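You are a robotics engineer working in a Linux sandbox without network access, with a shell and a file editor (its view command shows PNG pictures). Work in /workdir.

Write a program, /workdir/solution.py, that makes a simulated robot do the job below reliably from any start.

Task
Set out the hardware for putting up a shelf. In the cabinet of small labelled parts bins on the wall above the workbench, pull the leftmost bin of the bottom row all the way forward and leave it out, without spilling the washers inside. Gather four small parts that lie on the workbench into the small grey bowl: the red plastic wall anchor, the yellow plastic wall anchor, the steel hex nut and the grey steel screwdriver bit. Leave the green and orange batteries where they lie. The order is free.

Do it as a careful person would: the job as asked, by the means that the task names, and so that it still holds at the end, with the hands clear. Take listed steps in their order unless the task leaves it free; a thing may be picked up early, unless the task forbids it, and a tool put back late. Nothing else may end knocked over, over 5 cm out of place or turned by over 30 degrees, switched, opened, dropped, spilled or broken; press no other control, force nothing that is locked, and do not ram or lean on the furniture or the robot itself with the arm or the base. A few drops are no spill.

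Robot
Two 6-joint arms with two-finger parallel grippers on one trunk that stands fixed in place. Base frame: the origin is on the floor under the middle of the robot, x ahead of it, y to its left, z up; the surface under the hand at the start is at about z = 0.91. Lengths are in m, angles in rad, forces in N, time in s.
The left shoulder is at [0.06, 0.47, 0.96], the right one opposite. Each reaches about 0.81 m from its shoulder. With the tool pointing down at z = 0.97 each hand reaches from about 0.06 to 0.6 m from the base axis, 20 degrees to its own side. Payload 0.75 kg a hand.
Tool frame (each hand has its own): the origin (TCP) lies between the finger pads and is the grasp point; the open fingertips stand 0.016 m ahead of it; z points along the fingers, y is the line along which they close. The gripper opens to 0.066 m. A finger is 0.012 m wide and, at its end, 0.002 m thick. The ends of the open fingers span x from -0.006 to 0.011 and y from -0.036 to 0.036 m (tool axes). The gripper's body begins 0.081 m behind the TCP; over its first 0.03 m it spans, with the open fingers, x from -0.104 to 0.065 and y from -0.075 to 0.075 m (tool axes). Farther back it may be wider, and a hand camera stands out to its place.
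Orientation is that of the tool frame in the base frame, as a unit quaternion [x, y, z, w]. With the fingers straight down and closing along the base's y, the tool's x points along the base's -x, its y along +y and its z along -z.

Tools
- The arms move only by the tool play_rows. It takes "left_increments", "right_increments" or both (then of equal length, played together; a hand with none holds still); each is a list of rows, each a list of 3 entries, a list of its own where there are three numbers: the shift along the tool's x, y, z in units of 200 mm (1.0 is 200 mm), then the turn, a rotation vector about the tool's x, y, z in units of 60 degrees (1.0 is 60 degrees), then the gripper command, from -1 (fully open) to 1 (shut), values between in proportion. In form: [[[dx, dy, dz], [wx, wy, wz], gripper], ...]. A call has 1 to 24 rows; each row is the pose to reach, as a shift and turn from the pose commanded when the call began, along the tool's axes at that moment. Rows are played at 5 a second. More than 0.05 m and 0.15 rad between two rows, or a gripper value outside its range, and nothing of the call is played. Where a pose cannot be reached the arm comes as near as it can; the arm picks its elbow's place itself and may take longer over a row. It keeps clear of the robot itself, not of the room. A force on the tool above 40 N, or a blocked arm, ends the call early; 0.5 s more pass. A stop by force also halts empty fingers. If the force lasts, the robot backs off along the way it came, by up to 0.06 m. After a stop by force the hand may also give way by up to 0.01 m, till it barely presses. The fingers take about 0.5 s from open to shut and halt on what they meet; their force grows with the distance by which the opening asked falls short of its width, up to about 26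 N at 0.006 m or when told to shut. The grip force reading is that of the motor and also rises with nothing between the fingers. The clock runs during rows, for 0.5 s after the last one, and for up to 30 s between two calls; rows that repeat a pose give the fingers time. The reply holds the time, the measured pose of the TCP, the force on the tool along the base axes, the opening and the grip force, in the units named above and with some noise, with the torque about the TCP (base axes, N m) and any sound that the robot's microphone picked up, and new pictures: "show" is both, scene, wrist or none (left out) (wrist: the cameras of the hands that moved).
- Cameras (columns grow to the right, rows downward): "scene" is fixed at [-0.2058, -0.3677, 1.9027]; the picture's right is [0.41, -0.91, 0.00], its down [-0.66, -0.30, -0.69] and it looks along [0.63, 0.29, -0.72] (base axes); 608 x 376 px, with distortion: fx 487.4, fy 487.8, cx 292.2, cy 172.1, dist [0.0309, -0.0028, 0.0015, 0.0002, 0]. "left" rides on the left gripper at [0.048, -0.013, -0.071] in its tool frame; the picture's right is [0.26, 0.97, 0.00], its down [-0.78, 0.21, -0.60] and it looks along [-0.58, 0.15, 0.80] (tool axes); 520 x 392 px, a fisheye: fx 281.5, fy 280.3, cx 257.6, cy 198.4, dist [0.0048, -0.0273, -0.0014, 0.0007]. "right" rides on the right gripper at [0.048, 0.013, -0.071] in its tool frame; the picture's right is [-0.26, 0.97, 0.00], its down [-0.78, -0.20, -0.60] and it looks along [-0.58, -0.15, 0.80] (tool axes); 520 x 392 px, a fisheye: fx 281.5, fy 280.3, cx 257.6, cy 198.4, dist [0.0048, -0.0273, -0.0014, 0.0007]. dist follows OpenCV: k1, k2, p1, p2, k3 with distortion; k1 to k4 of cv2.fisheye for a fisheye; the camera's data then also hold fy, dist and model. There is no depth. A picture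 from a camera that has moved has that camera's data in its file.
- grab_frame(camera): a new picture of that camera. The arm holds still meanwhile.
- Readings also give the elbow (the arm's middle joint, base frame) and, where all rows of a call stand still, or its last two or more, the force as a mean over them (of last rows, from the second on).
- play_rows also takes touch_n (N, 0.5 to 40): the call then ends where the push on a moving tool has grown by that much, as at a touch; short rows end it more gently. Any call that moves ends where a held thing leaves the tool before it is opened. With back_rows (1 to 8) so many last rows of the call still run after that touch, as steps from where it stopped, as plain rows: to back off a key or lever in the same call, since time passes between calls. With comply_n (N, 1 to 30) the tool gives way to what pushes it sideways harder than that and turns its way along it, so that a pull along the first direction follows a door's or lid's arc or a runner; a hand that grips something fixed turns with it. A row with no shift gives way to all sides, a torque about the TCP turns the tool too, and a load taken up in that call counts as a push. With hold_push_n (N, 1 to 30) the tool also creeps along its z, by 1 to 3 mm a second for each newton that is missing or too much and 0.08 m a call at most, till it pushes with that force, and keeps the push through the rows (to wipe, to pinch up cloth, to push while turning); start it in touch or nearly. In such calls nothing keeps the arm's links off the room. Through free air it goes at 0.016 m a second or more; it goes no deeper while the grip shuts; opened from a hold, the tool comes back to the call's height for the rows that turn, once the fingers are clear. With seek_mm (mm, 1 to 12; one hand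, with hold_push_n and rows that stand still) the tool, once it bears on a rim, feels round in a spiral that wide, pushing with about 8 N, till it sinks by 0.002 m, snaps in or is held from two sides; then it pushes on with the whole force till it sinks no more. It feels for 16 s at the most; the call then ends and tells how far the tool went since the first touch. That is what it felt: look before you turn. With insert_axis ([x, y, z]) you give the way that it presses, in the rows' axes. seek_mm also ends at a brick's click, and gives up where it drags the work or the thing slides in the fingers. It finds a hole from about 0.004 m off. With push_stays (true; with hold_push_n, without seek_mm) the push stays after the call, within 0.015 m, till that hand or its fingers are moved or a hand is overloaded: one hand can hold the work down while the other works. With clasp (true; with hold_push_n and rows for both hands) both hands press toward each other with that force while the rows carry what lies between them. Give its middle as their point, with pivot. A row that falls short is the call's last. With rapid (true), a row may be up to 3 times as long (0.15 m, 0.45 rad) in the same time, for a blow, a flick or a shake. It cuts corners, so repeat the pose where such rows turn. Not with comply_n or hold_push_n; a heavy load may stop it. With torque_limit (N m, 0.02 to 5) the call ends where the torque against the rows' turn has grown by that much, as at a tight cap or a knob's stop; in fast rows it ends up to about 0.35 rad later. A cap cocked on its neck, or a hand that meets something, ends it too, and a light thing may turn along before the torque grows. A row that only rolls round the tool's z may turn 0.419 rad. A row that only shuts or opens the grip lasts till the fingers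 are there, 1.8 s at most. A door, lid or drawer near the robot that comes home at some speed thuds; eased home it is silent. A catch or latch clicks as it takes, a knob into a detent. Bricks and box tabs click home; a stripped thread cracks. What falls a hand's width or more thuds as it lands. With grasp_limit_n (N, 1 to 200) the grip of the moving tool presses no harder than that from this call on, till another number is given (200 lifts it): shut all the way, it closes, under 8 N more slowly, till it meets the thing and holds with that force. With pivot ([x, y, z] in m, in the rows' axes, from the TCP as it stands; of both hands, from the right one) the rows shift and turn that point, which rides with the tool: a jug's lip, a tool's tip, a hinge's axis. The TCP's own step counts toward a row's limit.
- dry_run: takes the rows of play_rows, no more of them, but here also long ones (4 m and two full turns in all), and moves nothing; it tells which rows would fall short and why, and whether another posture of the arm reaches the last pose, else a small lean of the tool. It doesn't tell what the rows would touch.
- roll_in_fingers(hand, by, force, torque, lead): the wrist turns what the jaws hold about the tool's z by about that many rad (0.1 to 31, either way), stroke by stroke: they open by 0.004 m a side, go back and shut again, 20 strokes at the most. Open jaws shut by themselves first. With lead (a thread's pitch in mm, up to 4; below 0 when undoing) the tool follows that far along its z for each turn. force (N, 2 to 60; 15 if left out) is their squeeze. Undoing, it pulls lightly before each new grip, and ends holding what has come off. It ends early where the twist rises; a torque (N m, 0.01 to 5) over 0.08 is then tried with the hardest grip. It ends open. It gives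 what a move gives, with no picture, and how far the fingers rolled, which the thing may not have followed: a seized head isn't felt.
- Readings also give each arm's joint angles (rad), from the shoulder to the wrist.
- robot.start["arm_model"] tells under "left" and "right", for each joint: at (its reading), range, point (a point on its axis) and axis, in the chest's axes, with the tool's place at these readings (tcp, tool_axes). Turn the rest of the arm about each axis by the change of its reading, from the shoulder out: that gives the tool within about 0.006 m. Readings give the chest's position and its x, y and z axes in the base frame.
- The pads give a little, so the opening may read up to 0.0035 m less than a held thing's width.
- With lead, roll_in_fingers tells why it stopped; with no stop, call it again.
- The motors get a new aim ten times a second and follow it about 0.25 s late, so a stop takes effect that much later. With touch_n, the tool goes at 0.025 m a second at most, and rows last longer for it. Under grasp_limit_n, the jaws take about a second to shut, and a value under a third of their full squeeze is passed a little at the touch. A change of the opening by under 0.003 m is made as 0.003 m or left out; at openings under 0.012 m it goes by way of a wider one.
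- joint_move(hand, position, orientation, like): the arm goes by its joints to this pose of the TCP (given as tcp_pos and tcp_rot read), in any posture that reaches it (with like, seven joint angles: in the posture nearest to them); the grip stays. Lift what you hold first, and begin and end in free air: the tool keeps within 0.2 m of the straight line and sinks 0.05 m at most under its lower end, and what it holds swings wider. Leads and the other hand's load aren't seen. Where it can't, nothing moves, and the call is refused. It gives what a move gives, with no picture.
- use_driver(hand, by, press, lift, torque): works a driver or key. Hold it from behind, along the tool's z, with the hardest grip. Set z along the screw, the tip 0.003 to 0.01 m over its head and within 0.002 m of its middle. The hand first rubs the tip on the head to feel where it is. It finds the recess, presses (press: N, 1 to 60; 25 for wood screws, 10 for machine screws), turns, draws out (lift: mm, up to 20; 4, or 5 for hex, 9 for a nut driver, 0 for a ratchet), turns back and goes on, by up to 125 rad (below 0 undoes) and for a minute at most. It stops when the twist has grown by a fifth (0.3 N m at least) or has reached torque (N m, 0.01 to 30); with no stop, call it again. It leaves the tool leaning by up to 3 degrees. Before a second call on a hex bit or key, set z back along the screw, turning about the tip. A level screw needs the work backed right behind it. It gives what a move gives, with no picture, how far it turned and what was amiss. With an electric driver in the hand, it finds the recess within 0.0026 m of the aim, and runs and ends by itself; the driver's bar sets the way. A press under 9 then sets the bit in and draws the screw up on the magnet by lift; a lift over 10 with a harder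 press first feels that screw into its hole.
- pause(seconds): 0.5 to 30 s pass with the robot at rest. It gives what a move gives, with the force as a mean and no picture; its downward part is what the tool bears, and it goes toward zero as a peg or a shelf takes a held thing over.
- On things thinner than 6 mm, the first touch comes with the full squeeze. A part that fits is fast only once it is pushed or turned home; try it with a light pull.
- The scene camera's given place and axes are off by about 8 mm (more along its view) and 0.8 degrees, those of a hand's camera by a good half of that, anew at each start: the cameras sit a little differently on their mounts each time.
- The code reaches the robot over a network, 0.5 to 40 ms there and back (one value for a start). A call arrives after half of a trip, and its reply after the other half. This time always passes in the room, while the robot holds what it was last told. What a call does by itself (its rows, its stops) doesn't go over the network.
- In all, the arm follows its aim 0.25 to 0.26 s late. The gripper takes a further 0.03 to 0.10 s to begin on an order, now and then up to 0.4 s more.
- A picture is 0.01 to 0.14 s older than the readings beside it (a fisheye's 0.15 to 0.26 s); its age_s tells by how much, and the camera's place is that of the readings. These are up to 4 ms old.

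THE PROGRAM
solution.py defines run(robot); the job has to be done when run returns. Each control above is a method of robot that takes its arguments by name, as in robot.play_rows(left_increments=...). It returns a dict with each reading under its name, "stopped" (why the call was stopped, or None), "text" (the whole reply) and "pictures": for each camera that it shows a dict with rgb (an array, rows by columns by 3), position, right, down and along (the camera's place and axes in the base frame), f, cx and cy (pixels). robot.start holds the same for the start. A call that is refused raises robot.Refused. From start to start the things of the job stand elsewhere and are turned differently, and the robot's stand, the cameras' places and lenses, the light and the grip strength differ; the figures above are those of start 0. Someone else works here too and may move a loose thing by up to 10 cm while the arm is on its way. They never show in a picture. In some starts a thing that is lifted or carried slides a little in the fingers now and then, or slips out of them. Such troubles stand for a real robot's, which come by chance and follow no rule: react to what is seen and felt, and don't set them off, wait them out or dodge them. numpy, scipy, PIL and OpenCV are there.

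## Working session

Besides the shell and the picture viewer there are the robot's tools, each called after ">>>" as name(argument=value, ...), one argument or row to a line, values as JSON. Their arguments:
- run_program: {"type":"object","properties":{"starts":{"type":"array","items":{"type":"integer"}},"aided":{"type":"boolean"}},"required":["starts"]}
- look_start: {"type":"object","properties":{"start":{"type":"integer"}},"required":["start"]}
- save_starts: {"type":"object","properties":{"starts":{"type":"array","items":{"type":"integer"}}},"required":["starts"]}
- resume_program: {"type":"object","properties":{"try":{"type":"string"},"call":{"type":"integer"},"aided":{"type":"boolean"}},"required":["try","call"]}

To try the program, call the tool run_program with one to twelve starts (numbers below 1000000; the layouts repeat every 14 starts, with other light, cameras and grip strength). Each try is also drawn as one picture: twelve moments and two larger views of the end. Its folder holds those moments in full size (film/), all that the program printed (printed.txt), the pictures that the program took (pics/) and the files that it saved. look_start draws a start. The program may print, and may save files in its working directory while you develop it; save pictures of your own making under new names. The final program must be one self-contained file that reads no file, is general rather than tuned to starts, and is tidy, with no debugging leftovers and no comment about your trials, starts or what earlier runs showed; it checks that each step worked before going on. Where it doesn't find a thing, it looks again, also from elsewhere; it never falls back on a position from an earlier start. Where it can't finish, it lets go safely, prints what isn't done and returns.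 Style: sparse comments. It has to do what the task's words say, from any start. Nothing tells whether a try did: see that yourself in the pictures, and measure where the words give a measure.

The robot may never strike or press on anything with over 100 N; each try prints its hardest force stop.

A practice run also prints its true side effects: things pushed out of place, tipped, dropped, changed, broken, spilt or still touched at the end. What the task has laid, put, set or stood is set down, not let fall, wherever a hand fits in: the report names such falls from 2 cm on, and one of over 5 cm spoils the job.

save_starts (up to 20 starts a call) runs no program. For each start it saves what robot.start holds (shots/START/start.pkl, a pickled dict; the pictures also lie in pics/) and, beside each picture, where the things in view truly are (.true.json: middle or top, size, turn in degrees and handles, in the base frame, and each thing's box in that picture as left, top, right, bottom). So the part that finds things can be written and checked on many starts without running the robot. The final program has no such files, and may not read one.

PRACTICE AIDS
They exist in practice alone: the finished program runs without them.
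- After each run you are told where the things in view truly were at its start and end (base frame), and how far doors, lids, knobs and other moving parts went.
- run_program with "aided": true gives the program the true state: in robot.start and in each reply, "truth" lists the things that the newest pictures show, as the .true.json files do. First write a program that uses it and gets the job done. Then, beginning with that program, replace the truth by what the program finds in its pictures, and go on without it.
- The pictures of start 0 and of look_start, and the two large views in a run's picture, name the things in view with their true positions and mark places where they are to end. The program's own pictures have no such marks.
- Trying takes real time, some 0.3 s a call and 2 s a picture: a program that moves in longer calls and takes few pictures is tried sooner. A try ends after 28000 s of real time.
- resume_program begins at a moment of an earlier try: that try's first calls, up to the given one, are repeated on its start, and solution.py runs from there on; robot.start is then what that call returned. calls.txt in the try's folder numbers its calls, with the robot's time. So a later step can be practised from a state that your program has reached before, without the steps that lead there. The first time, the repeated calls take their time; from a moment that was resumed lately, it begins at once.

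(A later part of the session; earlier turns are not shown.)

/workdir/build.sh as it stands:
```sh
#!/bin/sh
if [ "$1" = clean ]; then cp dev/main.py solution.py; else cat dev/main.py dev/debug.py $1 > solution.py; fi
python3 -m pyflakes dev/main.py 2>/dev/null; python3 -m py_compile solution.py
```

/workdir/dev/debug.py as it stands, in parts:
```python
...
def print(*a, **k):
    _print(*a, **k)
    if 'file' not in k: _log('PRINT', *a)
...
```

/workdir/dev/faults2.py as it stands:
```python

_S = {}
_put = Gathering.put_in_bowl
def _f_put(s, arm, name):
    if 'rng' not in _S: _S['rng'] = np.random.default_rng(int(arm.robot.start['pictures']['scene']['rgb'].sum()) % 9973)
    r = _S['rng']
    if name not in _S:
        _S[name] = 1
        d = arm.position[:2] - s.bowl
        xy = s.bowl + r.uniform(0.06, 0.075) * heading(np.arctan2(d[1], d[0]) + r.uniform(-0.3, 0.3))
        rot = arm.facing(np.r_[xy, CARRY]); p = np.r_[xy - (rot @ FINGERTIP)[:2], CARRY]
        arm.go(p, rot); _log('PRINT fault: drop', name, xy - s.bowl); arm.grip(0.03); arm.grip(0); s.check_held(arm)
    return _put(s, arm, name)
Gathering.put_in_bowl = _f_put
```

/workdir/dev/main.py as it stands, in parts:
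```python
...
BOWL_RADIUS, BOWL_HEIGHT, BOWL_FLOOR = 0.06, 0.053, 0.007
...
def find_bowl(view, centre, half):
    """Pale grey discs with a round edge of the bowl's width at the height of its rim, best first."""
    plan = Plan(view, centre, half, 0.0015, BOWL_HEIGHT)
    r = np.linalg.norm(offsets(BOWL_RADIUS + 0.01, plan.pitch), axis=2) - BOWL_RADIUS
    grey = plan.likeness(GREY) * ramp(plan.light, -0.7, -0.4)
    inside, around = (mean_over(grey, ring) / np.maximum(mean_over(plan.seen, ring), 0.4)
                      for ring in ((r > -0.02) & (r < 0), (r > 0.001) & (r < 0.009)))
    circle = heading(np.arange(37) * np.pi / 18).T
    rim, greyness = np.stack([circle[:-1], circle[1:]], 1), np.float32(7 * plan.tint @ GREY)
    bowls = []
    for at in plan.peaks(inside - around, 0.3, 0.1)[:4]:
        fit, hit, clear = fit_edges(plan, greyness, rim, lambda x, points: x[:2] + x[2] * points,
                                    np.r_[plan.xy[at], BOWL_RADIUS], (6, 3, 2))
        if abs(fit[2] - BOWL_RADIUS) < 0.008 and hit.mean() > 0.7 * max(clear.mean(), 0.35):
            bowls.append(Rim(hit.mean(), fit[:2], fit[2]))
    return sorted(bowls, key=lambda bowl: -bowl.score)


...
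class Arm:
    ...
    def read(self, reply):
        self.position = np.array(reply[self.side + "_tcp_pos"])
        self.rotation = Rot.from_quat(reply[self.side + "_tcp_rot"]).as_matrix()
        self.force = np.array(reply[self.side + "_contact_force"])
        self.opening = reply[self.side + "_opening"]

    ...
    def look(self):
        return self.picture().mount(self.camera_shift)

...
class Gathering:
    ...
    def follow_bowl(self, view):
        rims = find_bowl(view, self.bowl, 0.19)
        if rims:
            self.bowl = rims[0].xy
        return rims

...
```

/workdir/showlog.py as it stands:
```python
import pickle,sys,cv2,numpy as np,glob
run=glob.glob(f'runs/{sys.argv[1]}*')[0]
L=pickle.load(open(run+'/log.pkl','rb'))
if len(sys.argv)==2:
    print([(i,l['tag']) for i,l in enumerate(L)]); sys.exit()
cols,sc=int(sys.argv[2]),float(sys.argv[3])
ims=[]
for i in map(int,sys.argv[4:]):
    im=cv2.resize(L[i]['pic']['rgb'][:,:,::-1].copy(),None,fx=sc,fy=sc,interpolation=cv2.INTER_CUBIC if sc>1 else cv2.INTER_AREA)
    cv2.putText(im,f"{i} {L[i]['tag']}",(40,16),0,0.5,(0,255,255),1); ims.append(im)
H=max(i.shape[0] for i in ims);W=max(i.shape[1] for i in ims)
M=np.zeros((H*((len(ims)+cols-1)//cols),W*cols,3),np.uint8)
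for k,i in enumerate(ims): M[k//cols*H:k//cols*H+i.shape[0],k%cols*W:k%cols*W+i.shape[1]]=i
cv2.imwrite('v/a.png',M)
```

View /workdir/v/a.png

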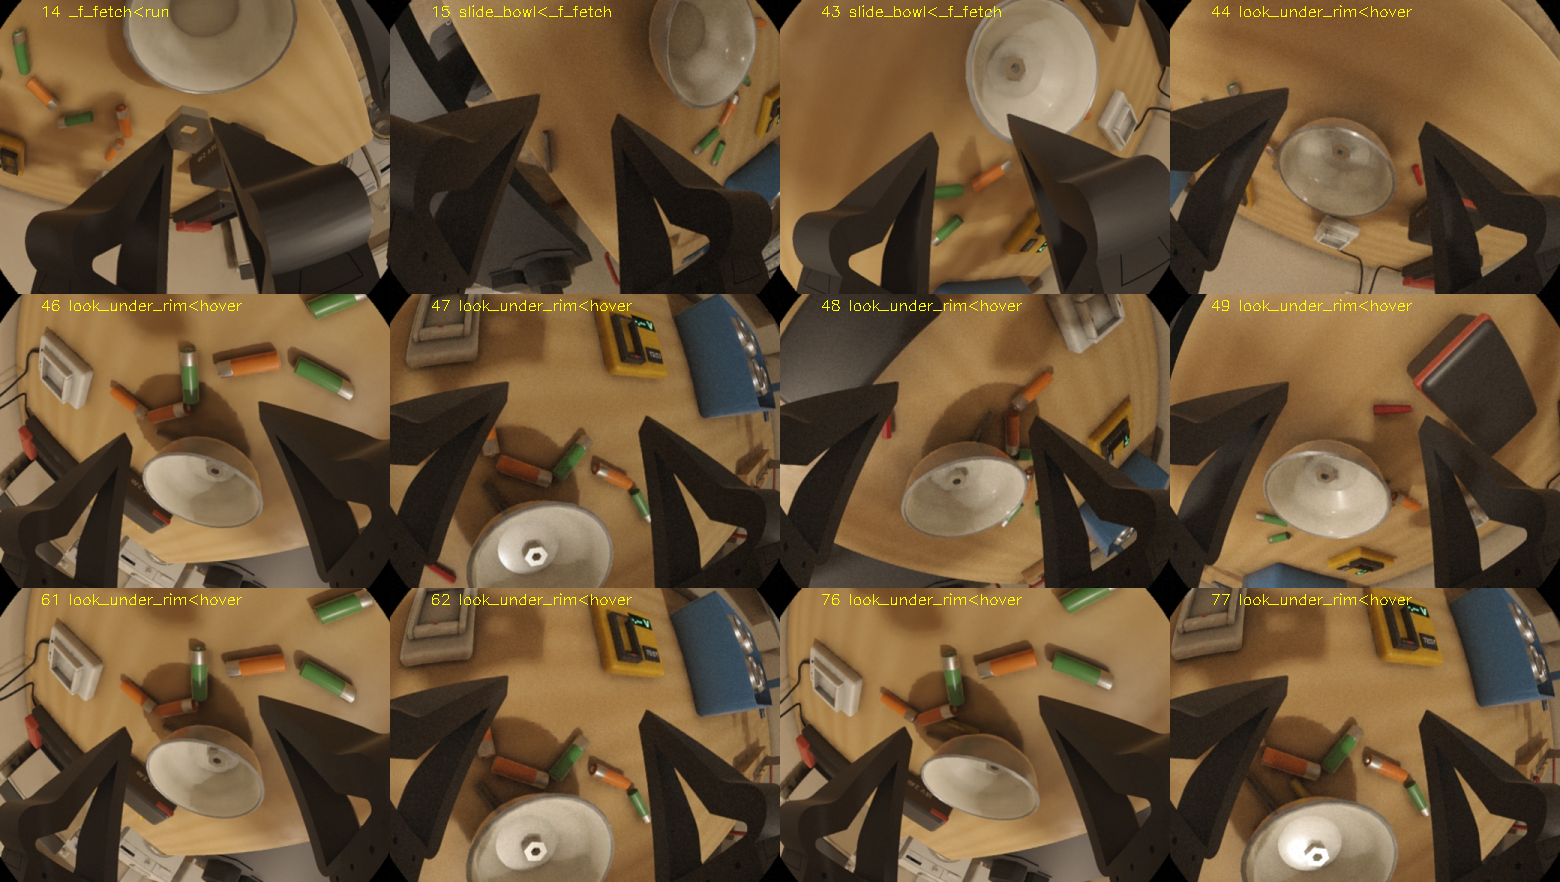

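```bash
cd /workdir; awk 'length>120' dev/main.py; python3 -m pyflakes dev/main.py; sed -n '/^class Gathering/,/    def grasp_rotation/p' dev/main.py; ./build.sh dev/faults2.py
```

```text
class Gathering:
    STATIONS = (((0.30, 0.43, 0), (0.29, 0.31, 0), (0.29, 0.19, 0.1), (0.29, 0.08, 0.3)),
                ((0.38, 0.42, 0.2), (0.38, 0.26, 0.3), (0.36, 0.08, 0.7), (0.25, 0.04, 0.2), (0.24, 0.36, -0.2)))
    BEARINGS = np.radians([180, -120, -60, 0, 60, 120])
    BOWL_LEAN, PICK_LEAN = np.radians(25.5), np.radians(40)

    def __init__(self, arms):
        self.arms = arms
        self.bowl, self.slid = None, np.zeros(2)
        self.placed, self.tries = set(), dict.fromkeys(PARTS, 0)

    def run(self):
        """Fetch what lies on the bench till a fresh look finds nothing left; gives what is missing."""
        empty_looks = 0
        for _ in range(7):
            found = self.survey(self.STATIONS[empty_looks % 2])
            if not found and not self.missing():
                break
            if not found or self.bowl is None:
                empty_looks += 1
                if empty_looks > 2:
                    break
                if empty_looks < 2 or self.bowl is None:
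                    continue
                found = {name: [] for name in self.missing()}
            for name, places in found.items():
                self.placed.discard(name)
                self.fetch(name, places)
                self.put_bowl_back()
        return self.missing()

    def missing(self):
        return [name for name in PARTS if name not in self.placed]

    def survey(self, stations):
        for arm in self.arms:
            arm.park()
        views = [view for arm in self.arms for view in arm.look_from(stations)]
        looks = [(Plan(view, view.position + [0.12, 0, 0], 0.26, 0.00125),
                  find_bowl(view, view.position + [0.1, 0, 0], 0.27)) for view in views]
        bowls = [rim for _, rims in looks for rim in rims if self.within_reach(rim.xy)]
        self.bowl = max(bowls, key=lambda rim: rim.score).xy if bowls else None
        found = {}
        for name, kind in PARTS.items():
            for part in self.on_bench(looks, name, 0.75 if name in self.placed else kind.least):
                if all(np.linalg.norm(part.xy - xy) > 0.05 for xy in found.get(name, [])):
                    found.setdefault(name, []).append(part.xy)
        return found

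    def within_reach(self, xy):
        return min(arm.lean(np.r_[xy, BENCH + 0.07]) for arm in self.arms) < self.PICK_LEAN

    def on_bench(self, looks, name, least):
        """Sightings of the part, best first. One that is not in the open is sought right beside the bowl."""
        seen = [part for plan, _ in looks for part in find_parts(plan, name, least) if self.within_reach(part.xy)
                and (self.bowl is None or np.linalg.norm(part.xy - self.bowl) > 0.045)]
        if not seen and name not in self.placed:
            seen = [part for plan, rims in looks for rim in rims for part in find_parts(plan.without(rim), name, 0.5)
                    if 0.028 < np.linalg.norm(part.xy - rim.xy) < 0.09]
        return sorted(seen, key=lambda part: -part.score)

    def fetch(self, name, places):
        """Try the places, then those all round the bowl: a fallen part may hide under its rim."""
        bearings = list(self.BEARINGS)
        while (places or bearings) and self.tries[name] < 10:
            xy = places.pop(0) if places else self.bowl + BOWL_RADIUS * heading(bearings.pop(0))
            arm, direct = self.choose_arm(xy)
            self.take_turn(arm)
            try:
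                spot = None if direct else self.handover_spot(arm)
                part, plan = self.hover(arm, name, xy)
                if part is None:
                    continue
                wrong_arm = np.linalg.norm(part.xy - xy) > 0.02 and self.choose_arm(part.xy) != (arm, direct)
                xy = part.xy
                if not wrong_arm and not self.make_room(xy):
                    self.pick(arm, name, part, plan)
                    if direct and self.put_in_bowl(arm, name):
                        self.placed.add(name)
                        return
                    xy = self.set_down(arm, spot)
                places.insert(0, xy)
            except StepFailed as trouble:
                print(f"{name}: {trouble}")
                places.insert(0, self.recover(arm, xy))
                bearings = list(self.BEARINGS)
            self.tries[name] += 1

    def take_turn(self, arm):
        for other in self.arms:
            if other is not arm:
                other.park()
        return arm

    def bowl_lean(self, arm):
        return arm.lean(np.r_[self.bowl, BENCH + 0.03], heights=(0, CARRY - BENCH - 0.03))

    def choose_arm(self, xy):
        """The arm to pick with, and whether it also reaches into the bowl."""
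        leans = {arm: arm.lean(np.r_[xy, BENCH + 0.07]) for arm in self.arms}
        by_reach = sorted(self.arms, key=lambda arm: np.linalg.norm(xy - arm.shoulder[:2]))
        for arm in by_reach:
            if self.serves_bowl(arm) and leans[arm] <= max(np.radians(14), leans[by_reach[0]]):
                return arm, True
        return by_reach[0], False

    def serves_bowl(self, arm):
        return self.bowl_lean(arm) <= max(self.BOWL_LEAN, min(map(self.bowl_lean, self.arms)))

    def hover(self, arm, name, xy):
        arm.rise(CARRY)
        if np.linalg.norm(xy - self.bowl) > 0.1:
            view = arm.look_down_at(np.r_[xy, BENCH], OPEN)
        else:
            view = self.look_under_rim(arm, np.arctan2(*(xy - self.bowl)[::-1]))
        plan = Plan(view, xy, 0.17, 0.001)
        parts = self.on_bench([(plan, self.follow_bowl(view))], name, PARTS[name].least - 0.05)
        return (parts[0] if parts else None), plan

    def look_under_rim(self, arm, bearing):
        """Roll the hand till the bowl shows between the fingers, and back, clear of the wrist's stops."""
        point = np.r_[self.bowl + 0.11 * heading(bearing), CARRY]
        rotation = arm.facing(point)
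        aim = (np.r_[self.bowl, BENCH] - point) @ rotation
        roll = np.clip(np.arctan2(aim[1], -aim[0]), -2.6, 2.6)
        arm.go(point, rotation, OPEN)
        arm.go(point, arm.facing(point, arm.azimuth(point) + roll))
        view = arm.look()
        arm.go(point, rotation)
        return view

    def follow_bowl(self, view):
        rims = find_bowl(view, self.bowl, 0.19)
        if rims:
            self.bowl = rims[0].xy
        return rims

    def make_room(self, xy):
        """Slide the bowl aside, mostly along the bench's edge, if it is too near the part; True if it was tried."""

        def cost(shift):
            total = self.slid + shift
            too_far = max(0, np.linalg.norm(total) - 0.06, abs(total[0]) - 0.036)
            too_near = max(0, 0.097 - np.linalg.norm(self.bowl + shift - xy))
            return np.linalg.norm(shift) + 3 * too_near + 10 * too_far + (shift @ (xy - self.bowl) > 0)

        shift = min(offsets(0.06, 0.004).reshape(-1, 2), key=cost)
        if np.linalg.norm(shift) < 0.013:
            return False
        self.slide_bowl(shift)
        return True

    def put_bowl_back(self):
        for _ in range(2):
            if np.linalg.norm(self.slid) > 0.018:
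                self.slide_bowl(-self.slid)

    def slide_bowl(self, shift):
        """Pinch the nearer side of the rim, in line with the shift so that the bowl does not turn."""
        arm = self.take_turn(min(self.arms, key=self.bowl_lean))
        azimuth = arm.azimuth(self.bowl)
        across = wrap(np.arctan2(shift[1], shift[0]) - azimuth, np.pi)
        inward = heading(azimuth + across)

        def rim(moved=0):
            return np.r_[self.bowl + moved - (BOWL_RADIUS - 0.004) * inward, BENCH + BOWL_HEIGHT]

        lean = max(arm.lean(rim(moved), 0.01, (0, 0.05)) for moved in (0, shift)) * heading(azimuth)
        rotation = pointing_down(azimuth + wrap(across + np.pi / 2, np.pi), lean + 0.15 * inward)
        arm.rise(CARRY)
        if not arm.move(backed(rim(), rotation, 0.05), rotation, 0.036) or not self.follow_bowl(arm.look()):
            return
        before = self.bowl
        if arm.move(backed(rim(), rotation, 0.03), rotation, step=0.008) and arm.move(rim(), rotation, step=0.006):
            arm.grip(0)
            arm.move(arm.position + np.r_[shift, 0], step=0.004)
            arm.grip(0.036)
            self.bowl = before + shift
        arm.move(backed(arm.position, rotation, 0.05), step=0.008)
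        self.follow_bowl(arm.look())
        self.slid = self.slid + self.bowl - before
    def grasp_rotation(self, arm, kind, part, plan, gap):
python3.13: No module named pyflakes
```

>>> run_program(
  starts=[1004,1009,1011],
)

```text
start 1004: the program ran to its end; ended at 1022 s after 564 calls; force stops 0; side effects: none; picture: runs/026_start1004/film.png
truly, at the start (base frame, m): grommets drawer middle [0.826, -0.474, 1.146], slid to 0.0 (shut 0.0, open 0.09); wall anchor middle [0.392, 0.11, 0.914], turned -149.0 degrees; small bowl middle [0.348, -0.002, 0.937], turned 75.0 degrees; wall anchor middle [0.334, 0.254, 0.914], turned -179.0 degrees; hex nut middle [0.413, -0.335, 0.914], turned 0.0 degrees; driver bit middle [0.33, -0.217, 0.914], turned 139.0 degrees; dehydrator dial middle [0.528, 0.58, 1.12], turned to 0.0 degrees (shut 0.0, open 120.0); empty can middle [0.635, -0.51, 0.975], turned 30.0 degrees; empty can middle [0.635, -0.42, 0.975], turned -110.0 degrees; AA battery middle [0.508, -0.231, 0.917], turned -16.0 degrees; AA battery middle [0.471, -0.18, 0.917], turned -66.0 degrees; top drying tray middle [0.642, 0.68, 1.029], slid to 0.0 (shut 0.0, open 0.2); recycling crate middle [0.68, -0.51, 0.97], turned -90.0 degrees; middle drying tray middle [0.642, 0.68, 0.967], slid to 0.0 (shut 0.0, open 0.2); spare drill battery middle [0.495, 0.13, 0.934], turned -85.0 degrees
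truly, at the end (base frame, m): grommets drawer middle [0.736, -0.474, 1.146], slid to 0.09 (shut 0.0, open 0.09); wall anchor middle [0.371, 0.056, 0.914], turned -162.0 degrees; small bowl middle [0.328, 0.009, 0.937], turned 82.0 degrees; wall anchor middle [0.337, 0.022, 0.921], turned 104.0 degrees; hex nut middle [0.334, 0.008, 0.927], turned -123.0 degrees; driver bit middle [0.323, 0.026, 0.92], turned -73.0 degrees; dehydrator dial middle [0.528, 0.58, 1.12], turned to 0.0 degrees (shut 0.0, open 120.0); left bracket screw head middle [0.38, -0.65, 0.97], turned to 0.0 degrees (shut 0.0, open 360.0); left bracket screw middle [0.38, -0.65, 0.96], slid to 0.0 (shut 0.0, open 0.016); middle bracket screw head middle [0.38, -0.71, 0.97], turned to 0.0 degrees (shut 0.0, open 360.0); middle bracket screw middle [0.38, -0.71, 0.96], slid to 0.0 (shut 0.0, open 0.016); right bracket screw head middle [0.38, -0.77, 0.954], turned to 0.0 degrees (shut 0.0, open 360.0); empty can middle [0.635, -0.51, 0.975], turned 30.0 degrees; empty can middle [0.635, -0.42, 0.975], turned -110.0 degrees; AA battery middle [0.508, -0.231, 0.917], turned -16.0 degrees; flat washer middle [0.709, -0.474, 1.134], turned 180.0 degrees
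truly, parts that move: grommets drawer slides from 0 (shut) to 90 (open) mm: 0 at the start, 0 to 90 on the way, 90 at the end; dehydrator dial turns from 0 (shut) to 120 (open) degrees: 0 at the start, 0 to 0 on the way, 0 at the end; top drying tray slides from 0 (shut) to 200 (open) mm: 0 at the start, 0 to 0 on the way, 0 at the end; middle drying tray slides from 0 (shut) to 200 (open) mm: 0 at the start, 0 to 0 on the way, 0 at the end; middle bracket screw head turns from 0 (shut) to 360 (open) degrees: 0 at the start, 0 to 0 on the way, 0 at the end; test key slides from 0 (shut) to 2 (open) mm: -0 at the start, -0 to -0 on the way, -0 at the end; workbench top drawer slides from 0 (shut) to 420 (open) mm: 0 at the start, 0 to 0 on the way, 0 at the end; left bracket screw head turns from 0 (shut) to 360 (open) degrees: 0 at the start, 0 to 0 on the way, 0 at the end
hex nut: it slipped from the fingers
screwdriver bit: it slipped from the fingers
red anchor: it slipped from the fingers
yellow anchor: it slipped from the fingers
Not done: the screwdriver bit is not known to be in the bowl.
Not done: the red anchor is not known to be in the bowl.

start 1009: the program ran to its end; ended at 481 s after 352 calls; force stops 1, the hardest at 40 N; side effects: none; picture: runs/026_start1009/film.png
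truly, at the start (base frame, m): grommets drawer middle [0.826, -0.474, 1.146], slid to 0.0 (shut 0.0, open 0.09); wall anchor middle [0.319, 0.082, 0.914], turned -43.0 degrees; small bowl middle [0.312, -0.062, 0.937], turned -173.0 degrees; wall anchor middle [0.344, 0.297, 0.914], turned 47.0 degrees; hex nut middle [0.309, -0.239, 0.914], turned 97.0 degrees; driver bit middle [0.299, -0.3, 0.914], turned 49.0 degrees; dehydrator dial middle [0.528, 0.58, 1.12], turned to 0.0 degrees (shut 0.0, open 120.0); middle bracket screw head middle [0.38, -0.71, 0.97], turned to 0.0 degrees (shut 0.0, open 360.0); empty can middle [0.635, -0.51, 0.975], turned 30.0 degrees; empty can middle [0.635, -0.42, 0.975], turned -110.0 degrees; AA battery middle [0.508, -0.231, 0.917], turned -16.0 degrees; AA battery middle [0.471, -0.18, 0.917], turned -66.0 degrees; top drying tray middle [0.642, 0.68, 1.029], slid to 0.0 (shut 0.0, open 0.2); recycling crate middle [0.68, -0.51, 0.97], turned -90.0 degrees; middle drying tray middle [0.642, 0.68, 0.967], slid to 0.0 (shut 0.0, open 0.2)
truly, at the end (base frame, m): grommets drawer middle [0.736, -0.474, 1.146], slid to 0.09 (shut 0.0, open 0.09); wall anchor middle [0.295, -0.076, 0.925], turned 162.0 degrees; small bowl middle [0.3, -0.072, 0.937], turned -167.0 degrees; wall anchor middle [0.303, -0.067, 0.928], turned 125.0 degrees; hex nut middle [0.311, -0.076, 0.921], turned 158.0 degrees; driver bit middle [0.289, -0.066, 0.92], turned -24.0 degrees; dehydrator dial middle [0.528, 0.58, 1.12], turned to 0.0 degrees (shut 0.0, open 120.0); left bracket screw head middle [0.38, -0.65, 0.97], turned to 0.0 degrees (shut 0.0, open 360.0); middle bracket screw head middle [0.38, -0.71, 0.97], turned to 0.0 degrees (shut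 0.0, open 360.0); empty can middle [0.635, -0.51, 0.975], turned 30.0 degrees; empty can middle [0.635, -0.42, 0.975], turned -110.0 degrees; AA battery middle [0.508, -0.231, 0.917], turned -16.0 degrees; top drying tray middle [0.642, 0.68, 1.029], slid to 0.0 (shut 0.0, open 0.2); AA battery middle [0.471, -0.18, 0.917], turned -66.0 degrees; recycling crate middle [0.68, -0.51, 0.97], turned -90.0 degrees; middle drying tray middle [0.642, 0.68, 0.967], slid to 0.0 (shut 0.0, open 0.2)
truly, parts that move: grommets drawer slides from 0 (shut) to 90 (open) mm: 0 at the start, 0 to 90 on the way, 90 at the end; dehydrator dial turns from 0 (shut) to 120 (open) degrees: 0 at the start, 0 to 0 on the way, 0 at the end; middle bracket screw head turns from 0 (shut) to 360 (open) degrees: 0 at the start, 0 to 0 on the way, 0 at the end; top drying tray slides from 0 (shut) to 200 (open) mm: 0 at the start, 0 to 0 on the way, 0 at the end; middle drying tray slides from 0 (shut) to 200 (open) mm: 0 at the start, 0 to 0 on the way, 0 at the end; left bracket screw head turns from 0 (shut) to 360 (open) degrees: 0 at the start, 0 to 0 on the way, 0 at the end; test key slides from 0 (shut) to 2 (open) mm: -0 at the start, -0 to -0 on the way, -0 at the end; workbench top drawer slides from 0 (shut) to 420 (open) mm: 0 at the start, 0 to 0 on the way, 0 at the end
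hex nut: it slipped from the fingers
hex nut: the grasp missed
screwdriver bit: it slipped from the fingers
red anchor: it slipped from the fingers
yellow anchor: the grasp missed
yellow anchor: it slipped from the fingers
Done: the four parts are in the bowl and the bin is out.

start 1011: the program ran to its end; ended at 775 s after 471 calls; force stops 0; side effects: none; picture: runs/026_start1011/film.png
truly, at the start (base frame, m): grommets drawer middle [0.826, -0.424, 1.146], slid to 0.0 (shut 0.0, open 0.09); wall anchor middle [0.465, 0.106, 0.914], turned 135.0 degrees; small bowl middle [0.396, -0.022, 0.937], turned -1.0 degrees; wall anchor middle [0.445, 0.338, 0.914], turned 23.0 degrees; hex nut middle [0.379, -0.237, 0.914], turned 32.0 degrees; driver bit middle [0.274, -0.028, 0.914], turned 159.0 degrees; dehydrator dial middle [0.528, 0.63, 1.12], turned to 0.0 degrees (shut 0.0, open 120.0); empty can middle [0.635, -0.46, 0.975], turned 30.0 degrees; empty can middle [0.635, -0.37, 0.975], turned -110.0 degrees; spare drill battery middle [0.495, 0.18, 0.934], turned -85.0 degrees; AA battery middle [0.508, -0.181, 0.917], turned -16.0 degrees; recycling crate middle [0.68, -0.46, 0.97], turned -90.0 degrees; top drying tray middle [0.642, 0.73, 1.029], slid to 0.0 (shut 0.0, open 0.2); AA battery middle [0.471, -0.13, 0.917], turned -66.0 degrees
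truly, at the end (base frame, m): grommets drawer middle [0.736, -0.424, 1.146], slid to 0.09 (shut 0.0, open 0.09); wall anchor middle [0.405, -0.048, 0.921], turned -77.0 degrees; small bowl middle [0.398, -0.025, 0.937], turned -17.0 degrees; wall anchor middle [0.406, -0.027, 0.924], turned -154.0 degrees; hex nut middle [0.378, -0.015, 0.921], turned 89.0 degrees; driver bit middle [0.392, -0.023, 0.92], turned -37.0 degrees; left bracket screw head middle [0.38, -0.6, 0.97], turned to 0.0 degrees (shut 0.0, open 360.0); left bracket screw middle [0.38, -0.6, 0.96], slid to 0.0 (shut 0.0, open 0.016); dehydrator dial middle [0.528, 0.63, 1.12], turned to 0.0 degrees (shut 0.0, open 120.0); middle bracket screw head middle [0.38, -0.66, 0.97], turned to 0.0 degrees (shut 0.0, open 360.0); middle bracket screw middle [0.38, -0.66, 0.96], slid to 0.0 (shut 0.0, open 0.016); right bracket screw head middle [0.38, -0.72, 0.954], turned to 0.0 degrees (shut 0.0, open 360.0); empty can middle [0.635, -0.46, 0.975], turned 30.0 degrees; empty can middle [0.635, -0.37, 0.975], turned -110.0 degrees; spare drill battery middle [0.495, 0.18, 0.934], turned -85.0 degrees; AA battery middle [0.508, -0.181, 0.917], turned -16.0 degrees
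truly, parts that move: grommets drawer slides from 0 (shut) to 90 (open) mm: 0 at the start, 0 to 90 on the way, 90 at the end; dehydrator dial turns from 0 (shut) to 120 (open) degrees: 0 at the start, 0 to 0 on the way, 0 at the end; top drying tray slides from 0 (shut) to 200 (open) mm: 0 at the start, 0 to 0 on the way, 0 at the end; paint cupboard drawer slides from 0 (shut) to 420 (open) mm: 0 at the start, 0 to 0 on the way, 0 at the end; test key slides from 0 (shut) to 2 (open) mm: -0 at the start, -0 to -0 on the way, -0 at the end; workbench top drawer slides from 0 (shut) to 420 (open) mm: 0 at the start, 0 to 0 on the way, 0 at the end; left bracket screw head turns from 0 (shut) to 360 (open) degrees: 0 at the start, 0 to 0 on the way, 0 at the end; left bracket screw slides from 0 (shut) to 16 (open) mm: 0 at the start, 0 to 0 on the way, 0 at the end
hex nut: it slipped from the fingers
screwdriver bit: it slipped from the fingers
red anchor: it slipped from the fingers
yellow anchor: it slipped from the fingers
Not done: the hex nut is not known to be in the bowl.
```

```bash
cd /workdir; grep -v "fit_edges" runs/026_start1004/log.txt | grep  "PIC\|PRINT\|find_\|STOP\|SHORT" | awk '/PIC/{printf "\n%s %s", $3, $4; next} {gsub(/ +/," "); printf " |%s", substr($0,1,75)}' | grep -v look_from | cut -c1-190 | awk '/drop red/{f=1} f' | head -24; grep -B14 -A3 STOP runs/026_start1009/log.txt | grep -v fit_edges | cut -c1-170
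```

```text
33 sight<pick | find_parts red anchor 0.88 [397. 117.7] -66 |PRINT fault: drop red anchor [0.0517 0.0508] |PRINT red anchor: it slipped from the fingers
34 look_under_rim<hover | find_parts red anchor 0.67 [376.2 72.8] -85
35 slide_bowl<make_room | find_bowl 0.58 [345.8 22.8]
36 slide_bowl<make_room | find_bowl 0.55 [332.2 3.6]
37 look_under_rim<hover | find_parts red anchor 0.97 [374.4 69.6] -82
38 slide_bowl<make_room
39 look_under_rim<hover | find_parts red anchor 0.96 [374.1 68.8] -83
40 slide_bowl<make_room
41 look_under_rim<hover | find_parts red anchor 0.95 [374.6 70.2] -83
42 slide_bowl<make_room
43 look_under_rim<hover | find_parts red anchor 0.94 [374.7 70.1] -82
44 slide_bowl<make_room
45 look_under_rim<hover | find_parts red anchor 0.96 [374.6 69.7] -82
46 slide_bowl<make_room
47 look_under_rim<hover | find_parts red anchor 0.92 [374.2 69.5] -82
48 slide_bowl<make_room
49 look_under_rim<hover | find_parts red anchor 0.96 [373.8 68.6] -83
50 slide_bowl<make_room
51 look_under_rim<hover | find_parts red anchor 0.97 [374.7 69.7] -82
52 slide_bowl<make_room
53 slide_bowl<put_bowl_back
54 slide_bowl<put_bowl_back | find_bowl 0.51 [330.1 5.7]
55 slide_bowl<put_bowl_back | find_bowl 0.54 [347.2 34. ]
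56 look_down_at<hover | find_parts yellow anchor 0.99 [340.2 275.9] 86
    find_parts yellow anchor 1.00 [341.6 296.5] -44
209 l pick<fetch t276 [345.3 292.2 950.3] e [ 0.8 -1.5  0.3] L [ 1 -1 -1] lean 0 d386 F [-2 -1  6] 0.0249 
210 PIC 44 sight<pick 
    find_parts yellow anchor 0.99 [342.1 297.2] -44
211 l pick<fetch t278 [344.7 295.  939.8] e [-0.2  0.6 -0.2] L [ 1  0 -1] lean 1 d377 F [ 4 -1  6] 0.0249 
212 l pick<fetch t279 [344.5 294.9 933.6] e [-0.4  0.5 -0.4] L [-1  0 -1] lean 2 d371 F [5 1 7] 0.0249 
213 l lower<pick t280 [345.  294.6 931.4] e [ 0.2  0.1 -0.4] L [-1  0 -1] lean 2 d370 F [5 1 7] 0.0249 
214 l lower<pick t280 [345.1 294.1 929.3] e [ 0.1 -0.4 -0.3] L [-1  0 -1] lean 2 d368 F [6 0 6] 0.0249 
215 l lower<pick t281 [345.4 294.2 928.5] e [ 0.4 -0.1  1. ] L [-1  0 -1] lean 3 d367 F [5 1 6] 0.0249 
216 l lower<pick t282 [344.8 294.8 927. ] e [-0.3  0.5  0.3] L [-1  0 -1] lean 3 d365 F [ 5  0 12] 0.0246 
217 l lower<pick t283 [344.7 294.9 927. ] e [-0.2  0.4  1.8] L [-1  0 -1] lean 3 d363 F [ 2  2 14] 0.0246 
218 l lower<pick t284 [344.6 294.9 927.1] e [-0.3  0.4  1.9] L [-1  0 -1] lean 3 d363 F [2 2 1] 0.0246 
219 PIC 45 sight<pick 
    find_parts yellow anchor 0.95 [342.8 298.5] -44
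220 l grip<pick t285 [344.9 294.5 930. ] e [ 0.  -0.   4.8] L [0 0 0] lean 4 d364 F [3 0 2] 0.0148 STOP stopped in row 1 (left hand): the force on the tool passed its lim
221 l grip<pick t286 [344.9 294.5 929.9] e [ 0.  -0.   4.7] L [0 0 0] lean 4 d364 F [1 0 3] 0.0252 
PRINT yellow anchor: the grasp missed
222 l rise<recover t289 [ 345.1  294.5 1010.9] e [ 0.2  0.  -4.1] L [0 1 1] lean 4 d408 F [ 3  0 -8] 0.0252 
```

```bash
cd /workdir; python3 showlog.py 026_start1004 4 0.75 34 36 37 38; grep -A8 "PIC 37 \|PIC 38 \|PIC 34 " runs/026_start1004/log.txt | grep "PIC\|fit_edges" | cut -c1-120
```

```text
157 PIC 34 look_under_rim<hover 
    fit_edges [0.3586 0.0298 0.0484] hit 21.2 of 36.0
    fit_edges [ 0.1779 -0.1214  0.0377] hit 7.2 of 26.0
    fit_edges [ 0.3033 -0.1655  0.06  ] hit 0.2 of 15.0
160 PIC 35 slide_bowl<make_room 
    fit_edges [0.3458 0.0228 0.0524] hit 20.9 of 22.8
170 PIC 37 look_under_rim<hover 
    fit_edges [0.337  0.0137 0.048 ] hit 20.9 of 36.0
    fit_edges [0.3052 0.1401 0.06  ] hit 0.0 of 5.3
    fit_edges [ 0.2518 -0.1705  0.0323] hit 8.1 of 24.0
173 PIC 38 slide_bowl<make_room 
    fit_edges [0.3348 0.006  0.0515] hit 14.9 of 19.3
    fit_edges [ 0.1969 -0.0007  0.079 ] hit 1.9 of 7.8
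176 PIC 39 look_under_rim<hover 
    fit_edges [0.3365 0.0137 0.048 ] hit 21.1 of 36.0
    fit_edges [0.3037 0.1431 0.06  ] hit 0.0 of 5.1
```

View /workdir/v/a.png

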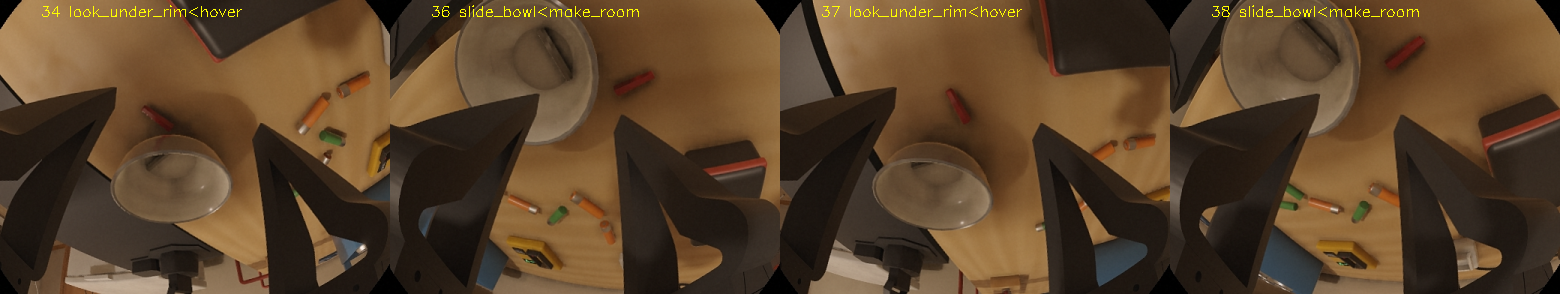

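```bash
cd /workdir; python3 - <<'EOF'
import re,glob,numpy as np
rows=[]
for f in glob.glob('runs/0[12]*/log.txt'):
    fits=[];bowl=[]
    for l in open(f):
        m=re.match(r'\s+fit_edges \[(.*)\] hit ([\d.]+) of ([\d.]+)',l)
        if m:
            v=list(map(float,m[1].split()))
            if len(v)==3 and v[2]>0.025 and float(m[2])/36>0.7*max(float(m[3])/36,0.35): fits.append((*v,float(m[2]),float(m[3])))
    good=np.array([x[:2] for x in fits if abs(x[2]-0.058)<0.005 and x[3]>25])
    if not len(good): continue
    for x in fits: rows.append((*x,np.linalg.norm(good-x[:2],axis=1).min()<0.06,f[5:20]))
R=np.array([r[:6] for r in rows],float)
for lo,hi in ((.025,.04),(.04,.044),(.044,.048),(.048,.052),(.052,.056),(.056,.06),(.06,.064),(.064,.068),(.068,.075),(.075,.2)):
    m=(R[:,2]>=lo)&(R[:,2]<hi); print(lo,hi,'true',int(R[m,5].sum()),'false',int((1-R[m,5]).sum()))
print([r for r in rows if not r[5] and 0.04<r[2]<0.075][:12])
EOF
```

```text
0.025 0.04 true 0 false 15
0.04 0.044 true 14 false 10
0.044 0.048 true 12 false 5
0.048 0.052 true 28 false 1
0.052 0.056 true 165 false 0
0.056 0.06 true 767 false 1
0.06 0.064 true 619 false 0
0.064 0.068 true 67 false 0
0.068 0.075 true 40 false 0
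0.075 0.2 true 0 false 0
[(0.2999, 0.0977, 0.0462, 9.5, 10.1, np.False_, '017_start1004/l'), (0.3504, 0.5016, 0.0434, 15.9, 19.4, np.False_, '017_start1004/l'), (0.3112, 0.5094, 0.0467, 11.8, 13.8, np.False_, '017_start1004/l'), (0.3364, 0.4931, 0.0441, 18.9, 22.7, np.False_, '015_start1002/l'), (0.3321, 0.4927, 0.0405, 16.0, 22.8, np.False_, '015_start1002/l'), (0.3491, 0.5026, 0.0427, 16.3, 20.1, np.False_, '018_start1004/l'), (0.3451, 0.4804, 0.043, 17.3, 21.1, np.False_, '013_start131/lo'), (0.3456, 0.4796, 0.042, 16.5, 20.1, np.False_, '013_start131/lo'), (0.3475, 0.5022, 0.0425, 15.6, 20.4, np.False_, '015_start1004/l'), (0.3468, 0.5011, 0.0403, 15.4, 20.6, np.False_, '016_start1004/l'), (0.3497, 0.5022, 0.0435, 15.7, 19.3, np.False_, '026_start1004/l'), (0.3514, 0.5019, 0.0435, 15.8, 19.2, np.False_, '026_start1004/l')]
```

```bash
cd /workdir; python3 - <<'EOF'
s=open('dev/main.py').read()
def rep(old,new):
    global s
    assert s.count(old)==1,(s.count(old),old)
    s=s.replace(old,new)
rep("if abs(fit[2] - BOWL_RADIUS) < 0.008 and","if 0.79 < fit[2] / BOWL_RADIUS < 1.15 and")
rep('''rotation, 0.036) or not self.follow_bowl(arm.look()):
            return
''','''rotation, 0.036):
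            return
        self.follow_bowl(arm.look())
''')
open('dev/main.py','w').write(s)
EOF
./build.sh dev/faults2.py
```

```text
(no output)
```

>>> run_program(
  starts=[1004,1007,1010],
)

```text
start 1004: the program ran to its end; ended at 743 s after 455 calls; force stops 0; side effects: none; picture: runs/027_start1004/film.png
truly, at the start (base frame, m): grommets drawer middle [0.826, -0.474, 1.146], slid to 0.0 (shut 0.0, open 0.09); wall anchor middle [0.392, 0.11, 0.914], turned -149.0 degrees; small bowl middle [0.348, -0.002, 0.937], turned 75.0 degrees; wall anchor middle [0.334, 0.254, 0.914], turned -179.0 degrees; hex nut middle [0.413, -0.335, 0.914], turned 0.0 degrees; driver bit middle [0.33, -0.217, 0.914], turned 139.0 degrees; dehydrator dial middle [0.528, 0.58, 1.12], turned to 0.0 degrees (shut 0.0, open 120.0); empty can middle [0.635, -0.51, 0.975], turned 30.0 degrees; empty can middle [0.635, -0.42, 0.975], turned -110.0 degrees; AA battery middle [0.508, -0.231, 0.917], turned -16.0 degrees; AA battery middle [0.471, -0.18, 0.917], turned -66.0 degrees; top drying tray middle [0.642, 0.68, 1.029], slid to 0.0 (shut 0.0, open 0.2); recycling crate middle [0.68, -0.51, 0.97], turned -90.0 degrees; middle drying tray middle [0.642, 0.68, 0.967], slid to 0.0 (shut 0.0, open 0.2); spare drill battery middle [0.495, 0.13, 0.934], turned -85.0 degrees
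truly, at the end (base frame, m): grommets drawer middle [0.736, -0.474, 1.146], slid to 0.09 (shut 0.0, open 0.09); wall anchor middle [0.361, 0.01, 0.921], turned 20.0 degrees; small bowl middle [0.353, 0.017, 0.937], turned 55.0 degrees; wall anchor middle [0.363, 0.03, 0.925], turned 133.0 degrees; hex nut middle [0.342, 0.015, 0.921], turned 87.0 degrees; driver bit middle [0.344, 0.034, 0.92], turned 118.0 degrees; dehydrator dial middle [0.528, 0.58, 1.12], turned to 0.0 degrees (shut 0.0, open 120.0); left bracket screw head middle [0.38, -0.65, 0.97], turned to 0.0 degrees (shut 0.0, open 360.0); left bracket screw middle [0.38, -0.65, 0.96], slid to 0.0 (shut 0.0, open 0.016); middle bracket screw head middle [0.38, -0.71, 0.97], turned to 0.0 degrees (shut 0.0, open 360.0); middle bracket screw middle [0.38, -0.71, 0.96], slid to 0.0 (shut 0.0, open 0.016); right bracket screw head middle [0.38, -0.77, 0.954], turned to 0.0 degrees (shut 0.0, open 360.0); empty can middle [0.635, -0.51, 0.975], turned 30.0 degrees; empty can middle [0.635, -0.42, 0.975], turned -110.0 degrees; AA battery middle [0.508, -0.231, 0.917], turned -16.0 degrees; flat washer middle [0.709, -0.474, 1.134], turned -180.0 degrees
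truly, parts that move: grommets drawer slides from 0 (shut) to 90 (open) mm: 0 at the start, 0 to 90 on the way, 90 at the end; dehydrator dial turns from 0 (shut) to 120 (open) degrees: 0 at the start, 0 to 0 on the way, 0 at the end; top drying tray slides from 0 (shut) to 200 (open) mm: 0 at the start, 0 to 0 on the way, 0 at the end; middle drying tray slides from 0 (shut) to 200 (open) mm: 0 at the start, 0 to 0 on the way, 0 at the end; middle bracket screw head turns from 0 (shut) to 360 (open) degrees: 0 at the start, 0 to 0 on the way, 0 at the end; test key slides from 0 (shut) to 2 (open) mm: -0 at the start, -0 to -0 on the way, -0 at the end; workbench top drawer slides from 0 (shut) to 420 (open) mm: 0 at the start, 0 to 0 on the way, 0 at the end; left bracket screw head turns from 0 (shut) to 360 (open) degrees: 0 at the start, 0 to 0 on the way, 0 at the end
hex nut: it slipped from the fingers
screwdriver bit: it slipped from the fingers
red anchor: it slipped from the fingers
yellow anchor: it slipped from the fingers
Not done: the hex nut is not known to be in the bowl.

start 1007: the program ran to its end; ended at 606 s after 416 calls; force stops 0; side effects: none; picture: runs/027_start1007/film.png
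truly, at the start (base frame, m): grommets drawer middle [0.826, -0.574, 1.146], slid to 0.0 (shut 0.0, open 0.09); wall anchor middle [0.372, -0.007, 0.914], turned -94.0 degrees; small bowl middle [0.376, -0.16, 0.937], turned 167.0 degrees; wall anchor middle [0.353, 0.219, 0.914], turned -55.0 degrees; hex nut middle [0.357, -0.287, 0.914], turned 117.0 degrees; driver bit middle [0.411, -0.269, 0.914], turned 138.0 degrees; dehydrator dial middle [0.528, 0.48, 1.12], turned to 0.0 degrees (shut 0.0, open 120.0); left bracket screw head middle [0.38, -0.75, 0.97], turned to 0.0 degrees (shut 0.0, open 360.0); AA battery middle [0.508, -0.331, 0.917], turned -16.0 degrees; AA battery middle [0.471, -0.28, 0.917], turned -66.0 degrees; top drying tray middle [0.642, 0.58, 1.029], slid to 0.0 (shut 0.0, open 0.2); empty can middle [0.635, -0.52, 0.975], turned -110.0 degrees; middle bracket screw head middle [0.38, -0.81, 0.97], turned to 0.0 degrees (shut 0.0, open 360.0); AA battery middle [0.519, -0.241, 0.917], turned 147.0 degrees; middle drying tray middle [0.642, 0.58, 0.967], slid to 0.0 (shut 0.0, open 0.2); empty can middle [0.635, -0.61, 0.975], turned 30.0 degrees
truly, at the end (base frame, m): grommets drawer middle [0.736, -0.574, 1.146], slid to 0.09 (shut 0.0, open 0.09); wall anchor middle [0.396, -0.178, 0.921], turned 52.0 degrees; small bowl middle [0.38, -0.164, 0.937], turned 179.0 degrees; wall anchor middle [0.372, -0.153, 0.927], turned 158.0 degrees; hex nut middle [0.385, -0.16, 0.921], turned 80.0 degrees; driver bit middle [0.369, -0.152, 0.92], turned 147.0 degrees; dehydrator dial middle [0.528, 0.48, 1.12], turned to 0.0 degrees (shut 0.0, open 120.0); left bracket screw head middle [0.38, -0.75, 0.97], turned to 0.0 degrees (shut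 0.0, open 360.0); AA battery middle [0.471, -0.28, 0.917], turned -66.0 degrees; top drying tray middle [0.642, 0.58, 1.029], slid to 0.0 (shut 0.0, open 0.2); empty can middle [0.635, -0.52, 0.975], turned -110.0 degrees; middle bracket screw head middle [0.38, -0.81, 0.97], turned to 0.0 degrees (shut 0.0, open 360.0); AA battery middle [0.519, -0.241, 0.917], turned 147.0 degrees; empty can middle [0.635, -0.61, 0.975], turned 30.0 degrees; middle drying tray middle [0.642, 0.58, 0.967], slid to 0.0 (shut 0.0, open 0.2); food dehydrator middle [0.685, 0.58, 1.01], turned -90.0 degrees
truly, parts that move: grommets drawer slides from 0 (shut) to 90 (open) mm: 0 at the start, 0 to 90 on the way, 90 at the end; dehydrator dial turns from 0 (shut) to 120 (open) degrees: 0 at the start, 0 to 0 on the way, 0 at the end; left bracket screw head turns from 0 (shut) to 360 (open) degrees: 0 at the start, 0 to 0 on the way, 0 at the end; top drying tray slides from 0 (shut) to 200 (open) mm: 0 at the start, 0 to 0 on the way, 0 at the end; middle bracket screw head turns from 0 (shut) to 360 (open) degrees: 0 at the start, 0 to 0 on the way, 0 at the end; middle drying tray slides from 0 (shut) to 200 (open) mm: 0 at the start, 0 to 0 on the way, 0 at the end; bottom drying tray slides from 0 (shut) to 200 (open) mm: 0 at the start, 0 to 0 on the way, 0 at the end; test key slides from 0 (shut) to 2 (open) mm: -0 at the start, -0 to -0 on the way, -0 at the end
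hex nut: it slipped from the fingers
screwdriver bit: it slipped from the fingers
red anchor: it slipped from the fingers
yellow anchor: it slipped from the fingers
Done: the four parts are in the bowl and the bin is out.

start 1010: the program ran to its end; ended at 436 s after 321 calls; force stops 0; side effects: none; picture: runs/027_start1010/film.png
truly, at the start (base frame, m): grommets drawer middle [0.826, -0.474, 1.146], slid to 0.0 (shut 0.0, open 0.09); wall anchor middle [0.274, 0.105, 0.914], turned 176.0 degrees; small bowl middle [0.369, -0.036, 0.937], turned -48.0 degrees; wall anchor middle [0.428, 0.236, 0.914], turned 12.0 degrees; hex nut middle [0.272, -0.419, 0.914], turned 149.0 degrees; driver bit middle [0.275, -0.317, 0.914], turned -9.0 degrees; dehydrator dial middle [0.528, 0.58, 1.12], turned to 0.0 degrees (shut 0.0, open 120.0); middle bracket screw head middle [0.38, -0.71, 0.97], turned to 0.0 degrees (shut 0.0, open 360.0); empty can middle [0.635, -0.51, 0.975], turned 30.0 degrees; empty can middle [0.635, -0.42, 0.975], turned -110.0 degrees; AA battery middle [0.508, -0.231, 0.917], turned -16.0 degrees; AA battery middle [0.471, -0.18, 0.917], turned -66.0 degrees; top drying tray middle [0.642, 0.68, 1.029], slid to 0.0 (shut 0.0, open 0.2); recycling crate middle [0.68, -0.51, 0.97], turned -90.0 degrees; middle drying tray middle [0.642, 0.68, 0.967], slid to 0.0 (shut 0.0, open 0.2)
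truly, at the end (base frame, m): grommets drawer middle [0.736, -0.474, 1.146], slid to 0.09 (shut 0.0, open 0.09); wall anchor middle [0.367, -0.045, 0.925], turned 23.0 degrees; small bowl middle [0.37, -0.038, 0.937], turned -40.0 degrees; wall anchor middle [0.378, -0.032, 0.928], turned -148.0 degrees; hex nut middle [0.385, -0.048, 0.921], turned 126.0 degrees; driver bit middle [0.362, -0.034, 0.92], turned 151.0 degrees; dehydrator dial middle [0.528, 0.58, 1.12], turned to 0.0 degrees (shut 0.0, open 120.0); left bracket screw head middle [0.38, -0.65, 0.97], turned to 0.0 degrees (shut 0.0, open 360.0); middle bracket screw head middle [0.38, -0.71, 0.97], turned to 0.0 degrees (shut 0.0, open 360.0); empty can middle [0.635, -0.51, 0.975], turned 30.0 degrees; empty can middle [0.635, -0.42, 0.975], turned -110.0 degrees; AA battery middle [0.508, -0.231, 0.917], turned -16.0 degrees; AA battery middle [0.471, -0.18, 0.917], turned -66.0 degrees; top drying tray middle [0.642, 0.68, 1.029], slid to 0.0 (shut 0.0, open 0.2); recycling crate middle [0.68, -0.51, 0.97], turned -90.0 degrees; flat washer middle [0.739, -0.474, 1.134], turned 180.0 degrees
truly, parts that move: grommets drawer slides from 0 (shut) to 90 (open) mm: 0 at the start, 0 to 90 on the way, 90 at the end; dehydrator dial turns from 0 (shut) to 120 (open) degrees: 0 at the start, 0 to 0 on the way, 0 at the end; middle bracket screw head turns from 0 (shut) to 360 (open) degrees: 0 at the start, 0 to 0 on the way, 0 at the end; top drying tray slides from 0 (shut) to 200 (open) mm: 0 at the start, 0 to 0 on the way, 0 at the end; middle drying tray slides from 0 (shut) to 200 (open) mm: 0 at the start, 0 to 0 on the way, 0 at the end; right bracket screw head turns from 0 (shut) to 360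 (open) degrees: 0 at the start, 0 to 0 on the way, 0 at the end; test key slides from 0 (shut) to 2 (open) mm: -0 at the start, -0 to -0 on the way, -0 at the end; left bracket screw head turns from 0 (shut) to 360 (open) degrees: 0 at the start, 0 to 0 on the way, 0 at the end
hex nut: it slipped from the fingers
screwdriver bit: it slipped from the fingers
red anchor: it slipped from the fingers
yellow anchor: it slipped from the fingers
Done: the four parts are in the bowl and the bin is out.
```

```bash
cd /workdir; ./build.sh clean; cmp solution.py dev/main.py && echo same; wc -l solution.py; awk 'length>120' solution.py; grep -n "open(\|pickle\|truth\|debug" solution.py; python3 - <<'EOF'
import ast,re
s=open('solution.py').read(); t=ast.parse(s)
names={n.name for n in ast.walk(t) if isinstance(n,(ast.FunctionDef,ast.ClassDef))}|{n.id for n in ast.walk(t) if isinstance(n,ast.Name) and isinstance(n.ctx,ast.Store)}
print('used once:',[n for n in names if len(re.findall(r'\b'+n+r'\b',s))<2])
EOF
grep -n "#" solution.py; cp dev/main.py dev/main_v5.py
```

```text
same
965 solution.py
used once: []
11:# least: score that counts as seen; held: range of the opening on it; beside: its place off the bowl's middle.
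20:# Tints are log(R/G) and log(G/B), less those of the wood.
30:# The cabinet, from the lower left corner of its bins' fronts.
37:# How far waist, shoulder (per metre of reach) and elbow trail their command.
39:# A finger in tool axes: x, y outward from its pad, z.
197:        # Bright pixels are paler than the surface they show.
209:        # Gloss washes a yellow tint out, but not its hue.
266:            # Colour that runs on past the ends belongs to an edge or a cord.
764:            # Closing lifts the lower finger of a tilted hand off the bench.
870:    # A flatter tool would line up with the forearm, where the wrist cannot follow.
```

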